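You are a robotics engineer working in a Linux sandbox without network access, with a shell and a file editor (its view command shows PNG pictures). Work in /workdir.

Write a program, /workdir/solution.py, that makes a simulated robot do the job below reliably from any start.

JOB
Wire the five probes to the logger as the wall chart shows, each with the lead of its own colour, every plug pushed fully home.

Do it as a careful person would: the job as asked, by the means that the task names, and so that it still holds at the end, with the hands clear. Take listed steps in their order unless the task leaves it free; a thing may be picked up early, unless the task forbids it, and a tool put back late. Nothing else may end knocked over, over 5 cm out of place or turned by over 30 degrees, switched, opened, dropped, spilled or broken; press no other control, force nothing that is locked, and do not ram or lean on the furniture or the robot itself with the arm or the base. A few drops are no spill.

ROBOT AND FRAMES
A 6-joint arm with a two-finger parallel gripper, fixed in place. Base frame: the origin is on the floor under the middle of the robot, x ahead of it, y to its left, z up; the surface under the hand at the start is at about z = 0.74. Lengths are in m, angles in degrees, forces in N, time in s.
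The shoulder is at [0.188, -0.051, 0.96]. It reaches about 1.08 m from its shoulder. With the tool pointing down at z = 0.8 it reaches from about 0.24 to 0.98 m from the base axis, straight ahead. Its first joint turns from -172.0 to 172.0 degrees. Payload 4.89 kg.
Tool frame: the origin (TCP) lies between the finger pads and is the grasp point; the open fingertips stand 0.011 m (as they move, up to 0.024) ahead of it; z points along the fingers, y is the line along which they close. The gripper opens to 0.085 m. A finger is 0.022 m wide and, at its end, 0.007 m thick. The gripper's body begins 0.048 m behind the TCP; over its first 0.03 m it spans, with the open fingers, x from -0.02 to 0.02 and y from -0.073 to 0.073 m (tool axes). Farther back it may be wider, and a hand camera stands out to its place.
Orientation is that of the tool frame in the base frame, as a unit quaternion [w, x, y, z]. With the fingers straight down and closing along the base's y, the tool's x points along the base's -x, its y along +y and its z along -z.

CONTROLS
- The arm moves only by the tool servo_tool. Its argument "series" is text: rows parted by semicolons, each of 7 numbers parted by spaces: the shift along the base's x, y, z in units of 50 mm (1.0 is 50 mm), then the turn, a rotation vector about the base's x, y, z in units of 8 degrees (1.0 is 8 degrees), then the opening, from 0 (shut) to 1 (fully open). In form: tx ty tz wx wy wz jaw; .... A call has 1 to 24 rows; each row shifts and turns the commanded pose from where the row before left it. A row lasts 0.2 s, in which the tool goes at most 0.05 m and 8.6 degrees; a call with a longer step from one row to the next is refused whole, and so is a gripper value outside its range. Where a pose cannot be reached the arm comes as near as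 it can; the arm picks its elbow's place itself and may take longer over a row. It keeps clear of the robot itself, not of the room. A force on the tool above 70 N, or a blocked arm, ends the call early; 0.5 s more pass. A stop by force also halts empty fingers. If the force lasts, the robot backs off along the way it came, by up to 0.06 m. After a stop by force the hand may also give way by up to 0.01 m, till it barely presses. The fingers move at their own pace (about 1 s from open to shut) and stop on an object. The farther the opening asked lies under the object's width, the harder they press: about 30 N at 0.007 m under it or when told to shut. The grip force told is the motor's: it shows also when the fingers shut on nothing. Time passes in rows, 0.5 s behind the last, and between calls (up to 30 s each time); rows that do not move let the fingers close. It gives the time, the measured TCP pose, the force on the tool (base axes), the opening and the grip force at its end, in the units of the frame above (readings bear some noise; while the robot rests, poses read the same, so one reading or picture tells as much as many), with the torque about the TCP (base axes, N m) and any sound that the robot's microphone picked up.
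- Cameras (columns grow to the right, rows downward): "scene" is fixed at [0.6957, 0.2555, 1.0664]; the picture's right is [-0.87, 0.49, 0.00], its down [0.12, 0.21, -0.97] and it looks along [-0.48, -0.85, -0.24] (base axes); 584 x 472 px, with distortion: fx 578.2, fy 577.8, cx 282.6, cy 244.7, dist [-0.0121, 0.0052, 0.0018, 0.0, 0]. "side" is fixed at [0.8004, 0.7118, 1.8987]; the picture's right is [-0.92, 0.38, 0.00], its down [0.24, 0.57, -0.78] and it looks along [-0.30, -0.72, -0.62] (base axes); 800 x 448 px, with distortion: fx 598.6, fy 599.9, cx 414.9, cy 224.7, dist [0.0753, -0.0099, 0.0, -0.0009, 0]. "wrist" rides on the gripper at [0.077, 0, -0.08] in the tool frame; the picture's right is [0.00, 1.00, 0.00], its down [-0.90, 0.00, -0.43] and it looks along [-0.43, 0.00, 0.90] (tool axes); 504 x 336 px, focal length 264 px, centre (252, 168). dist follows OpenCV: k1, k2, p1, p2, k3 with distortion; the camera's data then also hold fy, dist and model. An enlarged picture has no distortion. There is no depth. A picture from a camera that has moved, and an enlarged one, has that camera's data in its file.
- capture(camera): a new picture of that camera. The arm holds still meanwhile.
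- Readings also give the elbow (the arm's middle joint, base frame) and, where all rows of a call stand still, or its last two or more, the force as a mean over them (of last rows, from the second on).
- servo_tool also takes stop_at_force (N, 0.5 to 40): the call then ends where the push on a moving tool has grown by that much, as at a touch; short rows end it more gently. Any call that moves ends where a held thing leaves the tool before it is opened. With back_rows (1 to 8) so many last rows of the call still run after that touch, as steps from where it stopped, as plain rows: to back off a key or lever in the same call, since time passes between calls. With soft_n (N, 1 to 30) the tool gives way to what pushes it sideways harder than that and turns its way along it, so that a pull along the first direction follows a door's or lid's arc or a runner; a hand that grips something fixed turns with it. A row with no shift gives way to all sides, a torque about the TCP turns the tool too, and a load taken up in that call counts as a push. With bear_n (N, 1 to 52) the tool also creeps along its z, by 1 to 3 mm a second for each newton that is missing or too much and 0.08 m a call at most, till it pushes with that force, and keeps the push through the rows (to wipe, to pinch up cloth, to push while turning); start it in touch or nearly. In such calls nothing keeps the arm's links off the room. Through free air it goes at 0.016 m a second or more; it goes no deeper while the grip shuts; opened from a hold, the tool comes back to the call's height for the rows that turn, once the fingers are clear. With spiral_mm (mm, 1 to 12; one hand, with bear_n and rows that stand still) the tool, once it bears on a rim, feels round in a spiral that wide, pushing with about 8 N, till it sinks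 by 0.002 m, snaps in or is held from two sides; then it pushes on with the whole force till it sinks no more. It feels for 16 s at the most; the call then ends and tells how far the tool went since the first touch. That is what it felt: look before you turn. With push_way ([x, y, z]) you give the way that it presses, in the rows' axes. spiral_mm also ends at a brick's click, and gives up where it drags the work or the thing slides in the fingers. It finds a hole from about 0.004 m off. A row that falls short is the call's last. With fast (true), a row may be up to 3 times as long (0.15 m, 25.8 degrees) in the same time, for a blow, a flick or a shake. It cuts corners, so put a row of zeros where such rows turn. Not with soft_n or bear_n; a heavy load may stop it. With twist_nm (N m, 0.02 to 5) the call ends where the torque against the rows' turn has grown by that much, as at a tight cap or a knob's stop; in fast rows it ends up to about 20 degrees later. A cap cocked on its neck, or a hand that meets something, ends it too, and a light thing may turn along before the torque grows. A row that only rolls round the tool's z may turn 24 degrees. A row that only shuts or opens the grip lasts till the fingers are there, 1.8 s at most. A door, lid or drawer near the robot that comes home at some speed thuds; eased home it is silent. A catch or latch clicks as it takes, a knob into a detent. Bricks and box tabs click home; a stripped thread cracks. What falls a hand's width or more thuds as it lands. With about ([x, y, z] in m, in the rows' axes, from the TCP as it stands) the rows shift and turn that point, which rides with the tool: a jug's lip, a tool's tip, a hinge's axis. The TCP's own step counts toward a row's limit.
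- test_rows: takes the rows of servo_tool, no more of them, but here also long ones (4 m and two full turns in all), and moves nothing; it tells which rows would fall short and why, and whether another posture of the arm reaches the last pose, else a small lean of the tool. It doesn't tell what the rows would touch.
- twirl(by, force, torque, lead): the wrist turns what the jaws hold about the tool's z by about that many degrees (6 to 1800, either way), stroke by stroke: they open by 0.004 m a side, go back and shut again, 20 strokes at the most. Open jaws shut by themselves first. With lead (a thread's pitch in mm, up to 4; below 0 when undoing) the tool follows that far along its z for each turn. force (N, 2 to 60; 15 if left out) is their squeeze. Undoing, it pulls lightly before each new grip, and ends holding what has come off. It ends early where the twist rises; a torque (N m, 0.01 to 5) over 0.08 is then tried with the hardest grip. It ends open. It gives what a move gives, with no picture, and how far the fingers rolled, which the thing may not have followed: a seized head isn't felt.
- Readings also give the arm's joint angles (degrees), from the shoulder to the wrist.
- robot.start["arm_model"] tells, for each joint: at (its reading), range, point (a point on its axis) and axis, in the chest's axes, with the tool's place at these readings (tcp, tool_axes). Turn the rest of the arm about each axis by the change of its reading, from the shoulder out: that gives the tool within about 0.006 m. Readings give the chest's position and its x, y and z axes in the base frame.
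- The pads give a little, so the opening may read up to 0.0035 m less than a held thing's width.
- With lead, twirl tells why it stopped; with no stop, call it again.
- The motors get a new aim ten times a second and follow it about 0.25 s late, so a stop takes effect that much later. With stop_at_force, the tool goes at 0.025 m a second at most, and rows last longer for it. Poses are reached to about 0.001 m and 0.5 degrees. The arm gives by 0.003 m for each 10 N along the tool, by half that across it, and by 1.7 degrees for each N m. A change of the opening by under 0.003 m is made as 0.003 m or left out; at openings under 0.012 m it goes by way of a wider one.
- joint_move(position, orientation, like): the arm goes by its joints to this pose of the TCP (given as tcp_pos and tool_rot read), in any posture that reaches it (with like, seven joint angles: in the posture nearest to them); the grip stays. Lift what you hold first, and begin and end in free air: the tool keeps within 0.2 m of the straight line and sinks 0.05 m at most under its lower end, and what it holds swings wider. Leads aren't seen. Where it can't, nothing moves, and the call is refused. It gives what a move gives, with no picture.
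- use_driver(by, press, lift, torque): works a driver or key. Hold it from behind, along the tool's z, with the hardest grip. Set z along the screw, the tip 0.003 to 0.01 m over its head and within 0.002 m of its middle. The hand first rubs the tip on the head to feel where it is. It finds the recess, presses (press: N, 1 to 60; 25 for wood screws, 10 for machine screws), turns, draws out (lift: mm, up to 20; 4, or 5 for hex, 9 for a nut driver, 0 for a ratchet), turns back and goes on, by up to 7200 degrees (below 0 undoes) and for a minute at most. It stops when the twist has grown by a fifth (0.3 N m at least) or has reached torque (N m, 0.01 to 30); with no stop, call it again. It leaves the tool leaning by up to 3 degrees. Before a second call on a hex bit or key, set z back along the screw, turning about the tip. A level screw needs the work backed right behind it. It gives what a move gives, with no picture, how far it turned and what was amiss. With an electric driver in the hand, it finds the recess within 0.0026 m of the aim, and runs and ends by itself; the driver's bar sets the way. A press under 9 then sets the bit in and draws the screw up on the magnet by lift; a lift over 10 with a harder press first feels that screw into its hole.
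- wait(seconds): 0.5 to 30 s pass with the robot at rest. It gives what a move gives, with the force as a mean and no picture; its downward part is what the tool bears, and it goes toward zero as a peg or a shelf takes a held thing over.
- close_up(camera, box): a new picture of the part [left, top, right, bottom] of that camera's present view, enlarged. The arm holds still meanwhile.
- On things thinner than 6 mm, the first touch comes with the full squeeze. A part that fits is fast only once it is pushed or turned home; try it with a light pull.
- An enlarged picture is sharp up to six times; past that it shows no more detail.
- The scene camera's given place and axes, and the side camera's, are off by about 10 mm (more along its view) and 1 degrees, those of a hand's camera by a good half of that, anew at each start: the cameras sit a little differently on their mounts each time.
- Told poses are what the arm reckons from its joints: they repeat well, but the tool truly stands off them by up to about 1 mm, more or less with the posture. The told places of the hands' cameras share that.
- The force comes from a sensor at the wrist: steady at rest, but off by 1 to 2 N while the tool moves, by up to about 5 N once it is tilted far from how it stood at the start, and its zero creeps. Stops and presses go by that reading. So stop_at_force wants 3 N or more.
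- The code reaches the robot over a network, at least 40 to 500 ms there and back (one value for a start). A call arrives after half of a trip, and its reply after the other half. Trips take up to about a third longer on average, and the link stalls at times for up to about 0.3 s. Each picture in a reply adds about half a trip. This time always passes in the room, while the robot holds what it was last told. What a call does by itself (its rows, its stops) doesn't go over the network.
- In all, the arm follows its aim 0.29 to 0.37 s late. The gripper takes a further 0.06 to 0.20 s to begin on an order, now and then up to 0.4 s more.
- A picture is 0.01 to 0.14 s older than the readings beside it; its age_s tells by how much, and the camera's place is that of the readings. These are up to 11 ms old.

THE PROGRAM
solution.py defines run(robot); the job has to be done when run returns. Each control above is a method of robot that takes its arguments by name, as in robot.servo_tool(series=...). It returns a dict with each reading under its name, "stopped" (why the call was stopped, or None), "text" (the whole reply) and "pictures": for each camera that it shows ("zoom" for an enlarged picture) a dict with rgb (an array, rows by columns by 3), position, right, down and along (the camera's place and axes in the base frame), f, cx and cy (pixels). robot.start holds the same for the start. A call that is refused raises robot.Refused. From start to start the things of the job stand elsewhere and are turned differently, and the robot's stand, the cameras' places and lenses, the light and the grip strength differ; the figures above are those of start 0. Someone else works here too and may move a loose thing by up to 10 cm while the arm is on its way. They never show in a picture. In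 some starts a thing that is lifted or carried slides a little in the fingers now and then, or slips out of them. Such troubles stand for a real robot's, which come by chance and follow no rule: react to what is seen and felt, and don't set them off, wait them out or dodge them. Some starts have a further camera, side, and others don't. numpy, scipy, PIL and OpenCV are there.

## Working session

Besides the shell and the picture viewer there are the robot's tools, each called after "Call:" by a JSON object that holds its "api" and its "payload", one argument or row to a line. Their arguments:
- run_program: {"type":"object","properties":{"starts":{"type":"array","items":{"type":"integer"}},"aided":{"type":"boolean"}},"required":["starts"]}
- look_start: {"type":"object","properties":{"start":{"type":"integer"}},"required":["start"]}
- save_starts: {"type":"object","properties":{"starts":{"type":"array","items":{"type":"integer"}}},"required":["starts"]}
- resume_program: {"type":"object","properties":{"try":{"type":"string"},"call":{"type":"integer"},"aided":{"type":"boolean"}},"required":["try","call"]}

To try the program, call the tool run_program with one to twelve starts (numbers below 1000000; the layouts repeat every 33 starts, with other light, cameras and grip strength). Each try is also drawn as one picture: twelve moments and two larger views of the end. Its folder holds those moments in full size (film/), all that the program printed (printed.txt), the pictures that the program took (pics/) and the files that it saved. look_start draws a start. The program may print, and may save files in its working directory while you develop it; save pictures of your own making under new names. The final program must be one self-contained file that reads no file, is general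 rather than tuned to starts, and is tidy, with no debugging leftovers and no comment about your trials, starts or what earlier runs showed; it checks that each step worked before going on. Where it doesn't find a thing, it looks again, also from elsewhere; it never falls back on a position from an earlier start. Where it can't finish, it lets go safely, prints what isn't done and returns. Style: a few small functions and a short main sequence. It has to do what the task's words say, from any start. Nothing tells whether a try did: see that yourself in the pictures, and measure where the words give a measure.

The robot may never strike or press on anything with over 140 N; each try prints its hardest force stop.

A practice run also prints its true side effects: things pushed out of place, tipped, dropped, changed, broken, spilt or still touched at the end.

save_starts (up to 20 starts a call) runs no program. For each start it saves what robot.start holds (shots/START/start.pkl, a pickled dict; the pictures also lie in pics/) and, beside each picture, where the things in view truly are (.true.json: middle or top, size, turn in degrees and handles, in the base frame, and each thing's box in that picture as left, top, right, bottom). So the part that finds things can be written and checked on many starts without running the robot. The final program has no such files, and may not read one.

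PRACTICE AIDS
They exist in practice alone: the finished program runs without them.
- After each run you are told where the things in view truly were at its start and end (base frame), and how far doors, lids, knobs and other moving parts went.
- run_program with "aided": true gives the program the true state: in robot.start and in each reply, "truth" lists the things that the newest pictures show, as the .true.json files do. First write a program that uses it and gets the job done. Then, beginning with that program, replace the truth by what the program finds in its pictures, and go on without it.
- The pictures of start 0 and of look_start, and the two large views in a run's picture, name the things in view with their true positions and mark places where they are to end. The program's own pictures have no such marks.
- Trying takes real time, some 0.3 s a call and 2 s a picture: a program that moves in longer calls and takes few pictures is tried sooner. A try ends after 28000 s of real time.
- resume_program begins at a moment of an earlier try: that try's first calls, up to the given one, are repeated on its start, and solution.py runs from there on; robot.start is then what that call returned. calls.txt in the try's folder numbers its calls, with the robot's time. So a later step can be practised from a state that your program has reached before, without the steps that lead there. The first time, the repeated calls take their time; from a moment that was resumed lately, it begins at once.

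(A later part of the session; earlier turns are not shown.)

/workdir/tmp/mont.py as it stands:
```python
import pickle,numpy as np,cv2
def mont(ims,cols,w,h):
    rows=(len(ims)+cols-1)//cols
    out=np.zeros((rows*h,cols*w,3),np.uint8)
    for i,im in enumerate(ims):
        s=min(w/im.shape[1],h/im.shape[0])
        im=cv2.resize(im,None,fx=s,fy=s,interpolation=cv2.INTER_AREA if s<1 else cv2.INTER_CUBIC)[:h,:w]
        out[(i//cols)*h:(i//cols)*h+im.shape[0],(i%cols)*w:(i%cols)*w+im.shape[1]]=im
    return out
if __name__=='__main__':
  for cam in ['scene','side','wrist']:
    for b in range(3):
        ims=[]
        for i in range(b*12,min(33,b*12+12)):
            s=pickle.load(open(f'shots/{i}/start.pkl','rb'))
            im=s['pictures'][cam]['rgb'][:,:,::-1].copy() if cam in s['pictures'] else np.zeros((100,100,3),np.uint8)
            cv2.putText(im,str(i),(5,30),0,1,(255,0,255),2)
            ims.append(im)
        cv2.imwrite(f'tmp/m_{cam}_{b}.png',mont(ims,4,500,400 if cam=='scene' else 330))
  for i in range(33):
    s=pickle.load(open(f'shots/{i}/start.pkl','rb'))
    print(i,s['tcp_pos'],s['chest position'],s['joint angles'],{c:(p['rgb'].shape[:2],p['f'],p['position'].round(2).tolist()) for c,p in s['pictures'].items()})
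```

View /workdir/tmp/a.png

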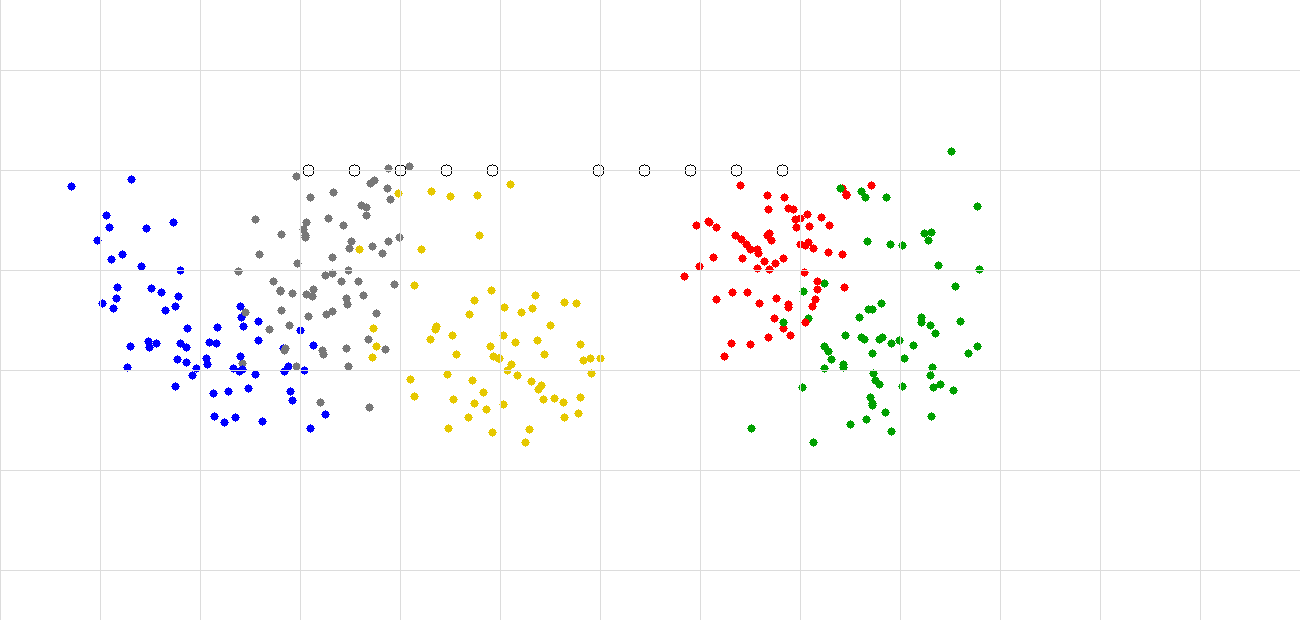

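```bash
cd /workdir && ls -la . src tmp runs && cat src/a_base.py src/b_rough.py src/c_arm.py
```

```text
.:
total 48
drwxr-xr-x  8 agent agent 4096 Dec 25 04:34 .
drwxr-xr-x 22 root  root  4096 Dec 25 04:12 ..
-rw-r--r--  1 agent agent 2199 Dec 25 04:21 lib0.py
drwxr-xr-x  2 agent agent 4096 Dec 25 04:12 pics
drwxr-xr-x 15 agent agent 4096 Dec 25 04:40 runs
drwxr-xr-x 35 agent agent 4096 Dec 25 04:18 shots
-rw-r--r--  1 agent agent 9433 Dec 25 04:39 solution.py
drwxr-xr-x  2 agent agent 4096 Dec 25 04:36 src
drwxr-xr-x  3 agent agent 4096 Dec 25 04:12 start0
drwxr-xr-x  2 agent agent 4096 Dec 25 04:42 tmp

runs:
total 60
drwxr-xr-x 15 agent agent 4096 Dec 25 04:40 .
drwxr-xr-x  8 agent agent 4096 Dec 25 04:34 ..
drwxr-xr-x  3 agent agent 4096 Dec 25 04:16 002_start1
drwxr-xr-x  4 agent agent 4096 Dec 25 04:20 004_start13
drwxr-xr-x  4 agent agent 4096 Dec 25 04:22 005_start13
drwxr-xr-x  4 agent agent 4096 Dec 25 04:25 006_start13
drwxr-xr-x  4 agent agent 4096 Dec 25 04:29 007_start13
drwxr-xr-x  4 agent agent 4096 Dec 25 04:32 008_start13
drwxr-xr-x  4 agent agent 4096 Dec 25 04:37 009_start21
drwxr-xr-x  4 agent agent 4096 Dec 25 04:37 009_start30
drwxr-xr-x  4 agent agent 4096 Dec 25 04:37 009_start7
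drwxr-xr-x  4 agent agent 4096 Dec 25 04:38 010_start21
drwxr-xr-x  4 agent agent 4096 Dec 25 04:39 010_start30
drwxr-xr-x  4 agent agent 4096 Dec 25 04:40 011_start21
drwxr-xr-x  4 agent agent 4096 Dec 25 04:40 011_start30

src:
total 20
drwxr-xr-x 2 agent agent 4096 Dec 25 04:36 .
drwxr-xr-x 8 agent agent 4096 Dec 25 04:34 ..
-rw-r--r-- 1 agent agent 2816 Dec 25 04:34 a_base.py
-rw-r--r-- 1 agent agent 1261 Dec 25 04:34 b_rough.py
-rw-r--r-- 1 agent agent 3409 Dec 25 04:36 c_arm.py

tmp:
total 23732
drwxr-xr-x 2 agent agent    4096 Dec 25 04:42 .
drwxr-xr-x 8 agent agent    4096 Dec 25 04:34 ..
-rw-r--r-- 1 agent agent   46888 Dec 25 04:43 a.png
-rw-r--r-- 1 agent agent     528 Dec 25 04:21 geo.py
-rw-r--r-- 1 agent agent     143 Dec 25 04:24 last.sh
-rw-r--r-- 1 agent agent     363 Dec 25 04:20 m.py
-rw-r--r-- 1 agent agent 3521508 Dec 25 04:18 m_scene_0.png
-rw-r--r-- 1 agent agent 3492607 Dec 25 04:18 m_scene_1.png
-rw-r--r-- 1 agent agent 2540214 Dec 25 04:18 m_scene_2.png
-rw-r--r-- 1 agent agent 2448458 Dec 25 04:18 m_side_0.png
-rw-r--r-- 1 agent agent 2551008 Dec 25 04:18 m_side_1.png
-rw-r--r-- 1 agent agent 1868827 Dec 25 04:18 m_side_2.png
-rw-r--r-- 1 agent agent 2844342 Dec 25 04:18 m_wrist_0.png
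-rw-r--r-- 1 agent agent 2818703 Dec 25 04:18 m_wrist_1.png
-rw-r--r-- 1 agent agent 2092126 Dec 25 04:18 m_wrist_2.png
-rw-r--r-- 1 agent agent    1152 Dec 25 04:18 mont.py
-rw-r--r-- 1 agent agent    4077 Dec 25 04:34 sol.py
-rw-r--r-- 1 agent agent     758 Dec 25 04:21 t1.py
-rw-r--r-- 1 agent agent    2463 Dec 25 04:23 t2.py
-rw-r--r-- 1 agent agent     890 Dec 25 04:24 t3.py
-rw-r--r-- 1 agent agent     706 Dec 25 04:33 t4.py
-rw-r--r-- 1 agent agent     773 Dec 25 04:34 t5.py
-rw-r--r-- 1 agent agent    1134 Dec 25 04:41 t6.py
-rw-r--r-- 1 agent agent    1347 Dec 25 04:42 t7.py
"""Wire the five probes to the logger as the wall chart shows."""
import itertools
from collections import namedtuple
from types import SimpleNamespace

import cv2
import numpy as np
from scipy import ndimage
from scipy.optimize import least_squares, linear_sum_assignment
from scipy.spatial import ConvexHull
from scipy.spatial.transform import Rotation

UP = np.array([0.0, 0.0, 1.0])
TABLE = 0.74
PITCH = 0.046
COLOURS = ("red", "yellow", "blue", "green", "white")
CHROMA = {"red": (1.25, -0.2), "yellow": (0.3, -1.45), "blue": (-0.6, 0.55), "green": (-0.7, -0.6)}


def unit(v):
    return np.asarray(v, float) / np.linalg.norm(v)


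def way(heading):
    return np.array([np.cos(np.radians(heading)), np.sin(np.radians(heading)), 0.0])


def heading_of(v):
    return np.degrees(np.arctan2(v[1], v[0]))


def wrap(angle):
    return (angle + 180) % 360 - 180


class View:
    """A picture with its camera; mount corrects the camera's told place and axes."""

    def __init__(self, picture, mount=np.zeros(6)):
        self.picture, self.rgb, self.f = picture, picture["rgb"], picture["f"]
        self.focal = np.array([self.f, picture.get("fy", self.f)])
        self.centre = np.array([picture["cx"], picture["cy"]])
        told = np.column_stack([picture[k] for k in ("right", "down", "along")])
        self.eye = np.asarray(picture["position"]) + told @ mount[:3]
        self.axes = told @ Rotation.from_rotvec(mount[3:]).as_matrix()

    def project(self, points):
        q = (points - self.eye) @ self.axes
        xy = q[..., :2] / np.maximum(q[..., 2:], 1e-4)
        k1, k2 = self.picture.get("dist", (0, 0))[:2]
        if k1 or k2:
            r2 = np.minimum((xy ** 2).sum(-1, keepdims=True), 1.5)
            xy = xy * (1 + k1 * r2 + k2 * r2 ** 2)
        return xy * self.focal + self.centre

    def sample(self, points, image=None, border=0):
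        uv = np.clip(self.project(points) - 0.5, -9, 9999).astype(np.float32)
        image = self.rgb if image is None else image
        return cv2.remap(image, uv[..., 0], uv[..., 1], cv2.INTER_LINEAR, borderValue=border)


def grid(origin, across, down, us, vs):
    return origin + np.asarray(us)[None, :, None] * across + np.asarray(vs)[:, None, None] * down


def chroma(rgb, blur=0.7):
    logs = np.log(cv2.GaussianBlur(rgb.astype(np.float32), (0, 0), blur) + 8)
    return np.dstack([logs[..., 0] - logs[..., 1], logs[..., 2] - logs[..., 1]])


def colour_share(ab, colour, ground=(0.22, -0.3)):
    """How far each pixel lies on the way from the ground's chroma to the colour's, 0 to 1."""
    arm = np.subtract(CHROMA[colour], ground)
    along, off = np.moveaxis((ab - ground) @ np.array([[arm[0], -arm[1]], [arm[1], arm[0]]]), -1, 0) / (arm @ arm)
    return np.clip((along - 1.2 * np.abs(off) - 0.2) / 0.3, 0, 1).astype(np.float32)


def find_probe_row(view, res=0.004):
    """The middle of the probes' tops, the heading of their sockets and a score from 0 to 1."""
    span = np.arange(-1.1, 1.1, res)
    ground = grid(UP * (TABLE + 0.085), way(0), way(90), span, span)
    ab = chroma(view.rgb)
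    tops = [cv2.blur(view.sample(ground, colour_share(ab, c)), (7, 7)) for c in CHROMA]
    spots = []
    for top in tops:
        rows, cols = np.nonzero(top[::2, ::2] > 0.5)
        spots.append(ground[rows * 2, cols * 2])
    best = (None, None, 0.0)
    if not all(len(s) for s in spots):
        return best
    for heading in range(0, 360, 3):
        ahead, right = way(heading), way(heading - 90)
        first = spots[0][spots[0] @ ahead > 0]
        if not len(first):
            continue

        def seen(k, shift):
            at = (first + k * PITCH * right + shift * ahead)[:, 1::-1].T
            return ndimage.map_coordinates(tops[k], (at - span[0]) / res, order=1)

        fits = np.array([(seen(k, -0.008) + seen(k, 0.008)) / 2 - (seen(k, -0.06) + seen(k, 0.06)) / 2 for k in range(4)])
        score = (fits.mean(0) + fits.min(0)) / 2
        if score.max() > best[2]:
            best = (first[score.argmax()] + 2 * PITCH * right, heading, score.max())
    return best


def attitude(heading, tilt=0.0):
    """Tool axes with the camera looking along heading; tilt swings the fingers forward from straight down."""
    return Rotation.from_euler("ZY", [heading, 180 - tilt], degrees=True).as_matrix()


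class Arm:
    """Straight moves of a tool that is described by its place, heading and tilt."""

    def __init__(self, robot):
        self.robot, self.jaw, self.mount = robot, 1.0, np.zeros(6)
        self.note(robot.start)

    def note(self, reply):
        w, x, y, z = reply["tool_rot"]
        self.reply, self.at, self.axes = reply, np.array(reply["tcp_pos"]), Rotation.from_quat([x, y, z, w]).as_matrix()
        self.force, self.width, self.joints = np.array(reply["wrist_force"]), reply["grip_width"], reply["joint angles"]
        self.heading = heading_of(self.axes[:, 1]) - 90
        self.tilt = np.degrees(np.arctan2(self.axes[:, 2] @ way(self.heading), -self.axes[2, 2]))
        return reply

    def rows(self, steps, **options):
        """Runs (shift, turn) steps; returns why they were stopped, if they were."""
        lines = [" ".join(f"{v:.4f}" for v in (*np.divide(shift, 0.05), *np.degrees(turn) / 8, self.jaw)) for shift, turn in steps]
        for i in range(0, len(lines), 24):
            if self.note(self.robot.servo_tool(series="; ".join(lines[i:i + 24]), **options))["stopped"]:
                break
        return self.reply["stopped"]

    def wrist_angle(self, at, heading):
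        """The last joint's angle, between -180 and 180, with the tool at that place and heading."""
        def bearing(p):
            v = p - self.hub
            return heading_of(v) - np.degrees(np.arcsin(min(1, 0.127 / np.hypot(*v[:2]))))
        return wrap(self.joints[-1] + wrap(bearing(at) - bearing(self.at)) - (heading - self.heading))

    hub = np.array([0.06, 0, 0])

    def move(self, to=None, heading=None, tilt=0.0, step=0.04, **options):
        to = self.at if to is None else np.asarray(to, float)
        heading = self.heading if heading is None else heading
        turn = wrap(heading - self.heading)
        drift = self.wrist_angle(to, self.heading) - self.joints[-1]
        turn += 360 * round((self.joints[-1] + wrap(drift) - turn) / 360)
        count = int(np.ceil(max(np.linalg.norm(to - self.at) / step, np.hypot(turn, tilt - self.tilt) / 7.5, 1)))
        poses = [attitude(self.heading + turn * k / count, self.tilt + (tilt - self.tilt) * k / count) for k in range(1, count + 1)]
        turns = [Rotation.from_matrix(b @ a.T).as_rotvec() for a, b in zip([self.axes] + poses, poses)]
        return self.rows([((to - self.at) / count, w) for w in turns], **options)

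    def look(self, camera="wrist", box=None):
        if box is None:
            picture = self.robot.capture(camera=camera)["pictures"][camera]
        else:
            picture = self.robot.close_up(camera=camera, box=[int(round(b)) for b in box])["pictures"]["zoom"]
        return View(picture, self.mount if camera == "wrist" else np.zeros(6))

    def aim(self, target, heading, tilt, distance, below=0.0):
        """Puts the camera so that it sees target from that distance, `below` degrees under its picture's middle."""
        sight = np.radians(tilt + 25.5 + below)
        eye = target - distance * (np.sin(sight) * way(heading) - np.cos(sight) * UP)
        return self.move(eye - attitude(heading, tilt) @ [0.077, 0, -0.08], heading, tilt)
```

```bash
cd /workdir && cat tmp/t2.py; echo ------; cat tmp/m.py tmp/last.sh; echo ------; tail -80 solution.py
```

```text
import sys,pickle; sys.path.insert(0,'tmp')
import numpy as np,cv2
from scipy.spatial.transform import Rotation as Rot
from scipy.optimize import least_squares
from mont import mont
np.set_printoptions(precision=4,suppress=True,linewidth=200)
log=pickle.load(open('runs/005_start13/log.pkl','rb'))
for c in log[:6]:
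    C=np.c_[c['right'],c['down'],c['along']]
    print(c['R'].T@(c['position']-c['tcp']), Rot.from_matrix(c['R'].T@C).as_euler('xyz',degrees=True))
def proj(c,X,cal):
    C=np.c_[c['right'],c['down'],c['along']]; p=c['position']+C@cal[:3]; C=C@Rot.from_rotvec(cal[3:6]).as_matrix()
    q=(X-p)@C; return np.stack([c['cx']+c['f']*q[...,0]/q[...,2],c['cy']+c['f']*q[...,1]/q[...,2]],-1)
n=np.array([0.7175,-0.6966,0]); t=np.array([-0.6966,-0.7175,0]);Z=np.array([0,0,1.])
L=np.array([0.2166,-0.7834,0.773]); P=np.array([0.4332,-0.5778,0.796])
def patch(c,o,cal,half=.016,res=.0002):
    g=np.arange(-half,half+1e-9,res); X=o+g[None,:,None]*t-g[:,None,None]*Z
    uv=(proj(c,X,cal)-.5).astype(np.float32)
    return cv2.remap(c['rgb'],uv[...,0],uv[...,1],cv2.INTER_LINEAR),X
def holes(x):
    out=[]
    for o,a in ((x[0:3],x[3]),(x[4:7],x[7])):
        tt=np.array([np.sin(a),-np.cos(a),0]); out+=[o+tt*(k-2)*x[8] for k in range(5)]
    return np.array(out)
x=np.r_[L,-.77,P,-.77,.045,np.zeros(6)]
for it,half in enumerate((.014,.007)):
  obs=[];ims=[]
  for i,c in enumerate(log[:16]):
    for k,h in enumerate(holes(x)):
        if (k<5)!=(i<8): continue
        im,X=patch(c,h,x[9:],half)
        g=im.max(2).astype(np.float32)
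        yy,xx=np.mgrid[-22:23,-22:23]*.2; r=np.hypot(xx,yy); T=(r>2.2).astype(np.float32)
        s=cv2.matchTemplate(g,T,cv2.TM_CCOEFF_NORMED); _,m,_,(u,v)=cv2.minMaxLoc(s)
        if m>.8 and 0<u<s.shape[1]-1 and 0<v<s.shape[0]-1:
            du=.5*(s[v,u-1]-s[v,u+1])/(s[v,u-1]-2*s[v,u]+s[v,u+1]);dv=.5*(s[v-1,u]-s[v+1,u])/(s[v-1,u]-2*s[v,u]+s[v+1,u])
            obs.append((i,k,proj(c,X[v+22,u+22]+(du*t-dv*Z)*.0002,x[9:]))); ims.append(im[:,:,::-1])
  def res(x):
    H=holes(x); return np.concatenate([(proj(log[i],H[k],x[9:])-uv)/log[i]['f']*np.linalg.norm(H[k]-log[i]['position'])*1e3 for i,k,uv in obs])
  s=least_squares(res,x,loss='soft_l1',f_scale=.2,x_scale=.01); x=s.x
  print(len(obs),x,np.std(s.fun),np.abs(s.fun).max(),np.degrees(x[[3,7,12,13,14]]))
  print(np.sqrt(np.diag(np.linalg.inv(s.jac.T@s.jac)))*.2*1e3)
print(holes(x)); print(repr(x.tolist()))
cv2.imwrite('tmp/a.png',mont(ims,12,120,120))
------
import sys,cv2,glob
sys.path.insert(0,'/workdir/tmp')
from mont import mont
# usage: m.py out cols w h files...
out,cols,w,h=sys.argv[1],int(sys.argv[2]),int(sys.argv[3]),int(sys.argv[4])
ims=[]
for f in sys.argv[5:]:
    im=cv2.imread(f)
    cv2.putText(im,f.split('/')[-1][:-4],(3,14),0,0.5,(255,0,255),1)
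    ims.append(im)
cv2.imwrite(out,mont(ims,cols,w,h))
d=$(ls -d /workdir/runs/* | tail -1); echo $d; python3 /workdir/tmp/m.py /workdir/tmp/a.png ${1:-4} 504 336 $(ls $d/pics/*.png | grep -v 000_)
------
    def note(self, reply):
        w, x, y, z = reply["tool_rot"]
        self.reply, self.at, self.axes = reply, np.array(reply["tcp_pos"]), Rotation.from_quat([x, y, z, w]).as_matrix()
        self.force, self.width, self.joints = np.array(reply["wrist_force"]), reply["grip_width"], reply["joint angles"]
        self.heading = heading_of(self.axes[:, 1]) - 90
        self.tilt = np.degrees(np.arctan2(self.axes[:, 2] @ way(self.heading), -self.axes[2, 2]))
        return reply

    def rows(self, steps, **options):
        """Runs (shift, turn) steps; returns why they were stopped, if they were."""
        lines = [" ".join(f"{v:.4f}" for v in (*np.divide(shift, 0.05), *np.degrees(turn) / 8, self.jaw)) for shift, turn in steps]
        for i in range(0, len(lines), 24):
            if self.note(self.robot.servo_tool(series="; ".join(lines[i:i + 24]), **options))["stopped"]:
                break
        return self.reply["stopped"]

    def wrist_angle(self, at, heading):
        """The last joint's angle, between -180 and 180, with the tool at that place and heading."""
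        def bearing(p):
            v = p - self.hub
            return heading_of(v) - np.degrees(np.arcsin(min(1, 0.127 / np.hypot(*v[:2]))))
        return wrap(self.joints[-1] + wrap(bearing(at) - bearing(self.at)) - (heading - self.heading))

    hub = np.array([0.06, 0, 0])

    def move(self, to=None, heading=None, tilt=0.0, step=0.04, **options):
        to = self.at if to is None else np.asarray(to, float)
        heading = self.heading if heading is None else heading
        turn = wrap(heading - self.heading)
        drift = self.wrist_angle(to, self.heading) - self.joints[-1]
        turn += 360 * round((self.joints[-1] + wrap(drift) - turn) / 360)
        count = int(np.ceil(max(np.linalg.norm(to - self.at) / step, np.hypot(turn, tilt - self.tilt) / 7.5, 1)))
        poses = [attitude(self.heading + turn * k / count, self.tilt + (tilt - self.tilt) * k / count) for k in range(1, count + 1)]
        turns = [Rotation.from_matrix(b @ a.T).as_rotvec() for a, b in zip([self.axes] + poses, poses)]
        return self.rows([((to - self.at) / count, w) for w in turns], **options)

    def look(self, camera="wrist", box=None):
        if box is None:
            picture = self.robot.capture(camera=camera)["pictures"][camera]
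        else:
            picture = self.robot.close_up(camera=camera, box=[int(round(b)) for b in box])["pictures"]["zoom"]
        return View(picture, self.mount if camera == "wrist" else np.zeros(6))

    def aim(self, target, heading, tilt, distance, below=0.0):
        """Puts the camera so that it sees target from that distance, `below` degrees under its picture's middle."""
        sight = np.radians(tilt + 25.5 + below)
        eye = target - distance * (np.sin(sight) * way(heading) - np.cos(sight) * UP)
        return self.move(eye - attitude(heading, tilt) @ [0.077, 0, -0.08], heading, tilt)
import time
np.set_printoptions(precision=4,suppress=True,linewidth=200)
def fk(model,q):
    p=np.array(model['tcp']); R=np.array(model['tool_axes']).T
    for i in reversed(range(7)):
        r=Rotation.from_rotvec(np.radians(q[i]-model['at'][i])*np.array(model['axis'][i]))
        p=model['point'][i]+r.apply(p-model['point'][i]); R=r.as_matrix()@R
    return p,R
def run(robot):
    a=Arm(robot); t0=time.time(); model=robot.start['arm_model']; chest=np.array(robot.start['chest position'])
    def sh(tag): print(tag,a.reply['time_s'],round(time.time()-t0),a.at,round(a.heading,1),round(a.tilt,1),a.joints,a.reply['stopped'],[l for l in a.reply['text'].split('\n') if 'short' in l])
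    def jm(q):
        p,R=fk(model,q)
        try:
            R=Rotation.from_matrix(R).as_quat()
            a.note(robot.joint_move(position=(p+chest).tolist(),orientation=[R[3],*R[:3]],like=[float(x) for x in q])); sh('jm'); return True
        except robot.Refused as e: print('refused',q,p+chest,e)
    if a.joints[4]>20:
        a.move([0.2,-0.6,0.9],-45); sh('a')
        for z,h in ((.765,-45),(.765,135),(.765,-135),(.765,45),(.86,135),(1.0,-45)):
          out=[]
          for y in (-.3,-.4,-.5,-.6,-.7,-.8,-.9):
            d=np.array([.2,y,z])-a.at
            r=robot.test_rows(series=f'{d[0]/.05} {d[1]/.05} {d[2]/.05} 0 0 {(h+45)/8 if h<100 else -179/8} 1; -14 0 0 0 0 0 1')
            import re
            m=re.search(r'row 2: ([^;]*); short by ([0-9.]+)',r['text'])
            out.append((y,round(-.5+float(m.group(2)),3),m.group(1)[-12:], 'R1' if 'row 1:' in r['text'] else '') if m else r['text'])
          print(z,h,out)
        return
    a.jaw=0; a.move(a.at+UP*.05)
    for q in ([115,-80,0,70,-10,90,80],[150,-80,0,70,-10,90,80],[150,-55,0,60,5,90,80],[150,-35,0,60,25,90,80],[110,-25,0,60,35,90,80],[70,-20,0,60,40,90,60],[20,-20,0,70,50,90,30],[-30,-15,0,80,65,90,0],[-65,-10,0,100,90,90,-20]):
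        jm(q); a.look('side')
```

View /workdir/start0/pics/000_side.png

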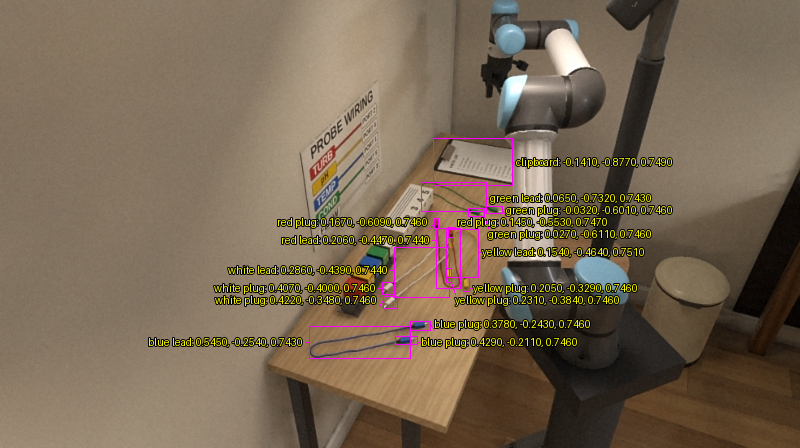

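```bash
cd /workdir && ls runs/009_start7/pics runs/009_start21/pics runs/006_start13/pics | grep png | tr '\n' ' '; python3 tmp/m.py tmp/a.png 3 504 336 $(ls runs/009_start7/pics/*.png | grep -v 000_); python3 tmp/m.py tmp/b.png 4 504 336 $(ls runs/006_start13/pics/*.png | grep -v 000_); cat runs/009_start7/calls.txt | cut -c1-150
```

```text
000_scene.png 000_side.png 000_wrist.png 002_wrist.png 004_wrist.png 005_zoom.png 011_wrist.png 012_zoom.png 015_wrist.png 016_zoom.png 018_wrist.png 019_zoom.png 020_scene.png 022_wrist.png 023_scene.png 025_wrist.png 026_zoom.png 027_zoom.png 028_zoom.png 000_scene.png 000_side.png 000_wrist.png 002_wrist.png 004_zoom.png 007_zoom.png 010_zoom.png 012_zoom.png 015_zoom.png 017_zoom.png 020_zoom.png 022_zoom.png 025_wrist.png 026_zoom.png 028_wrist.png 029_zoom.png 032_wrist.png 033_zoom.png 035_wrist.png 036_zoom.png 000_scene.png 000_side.png 000_wrist.png 002_wrist.png 004_zoom.png 007_zoom.png 009_zoom.png 011_zoom.png 014_zoom.png 016_zoom.png 018_zoom.png 021_zoom.png 023_wrist.png 024_zoom.png 027_wrist.png 028_zoom.png 030_wrist.png 031_zoom.png 034_wrist.png 035_zoom.png 1 2.7 s servo_tool
2 2.8 s capture
3 4.7 s servo_tool
4 4.8 s close_up
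5 6.6 s servo_tool
6 6.7 s close_up
7 9.1 s servo_tool
8 9.2 s close_up
9 11.0 s servo_tool
10 11.2 s close_up
11 13.7 s servo_tool
12 13.8 s close_up
13 15.6 s servo_tool
14 15.8 s close_up
15 18.3 s servo_tool
16 18.4 s close_up
17 20.4 s servo_tool
18 20.5 s close_up
19 23.9 s servo_tool
20 24.0 s capture
21 24.1 s close_up
22 27.1 s servo_tool
23 27.2 s capture
24 27.4 s close_up
25 29.8 s servo_tool
26 29.9 s capture
27 30.1 s close_up
28 32.7 s servo_tool
29 32.8 s capture
30 33.0 s close_up
```

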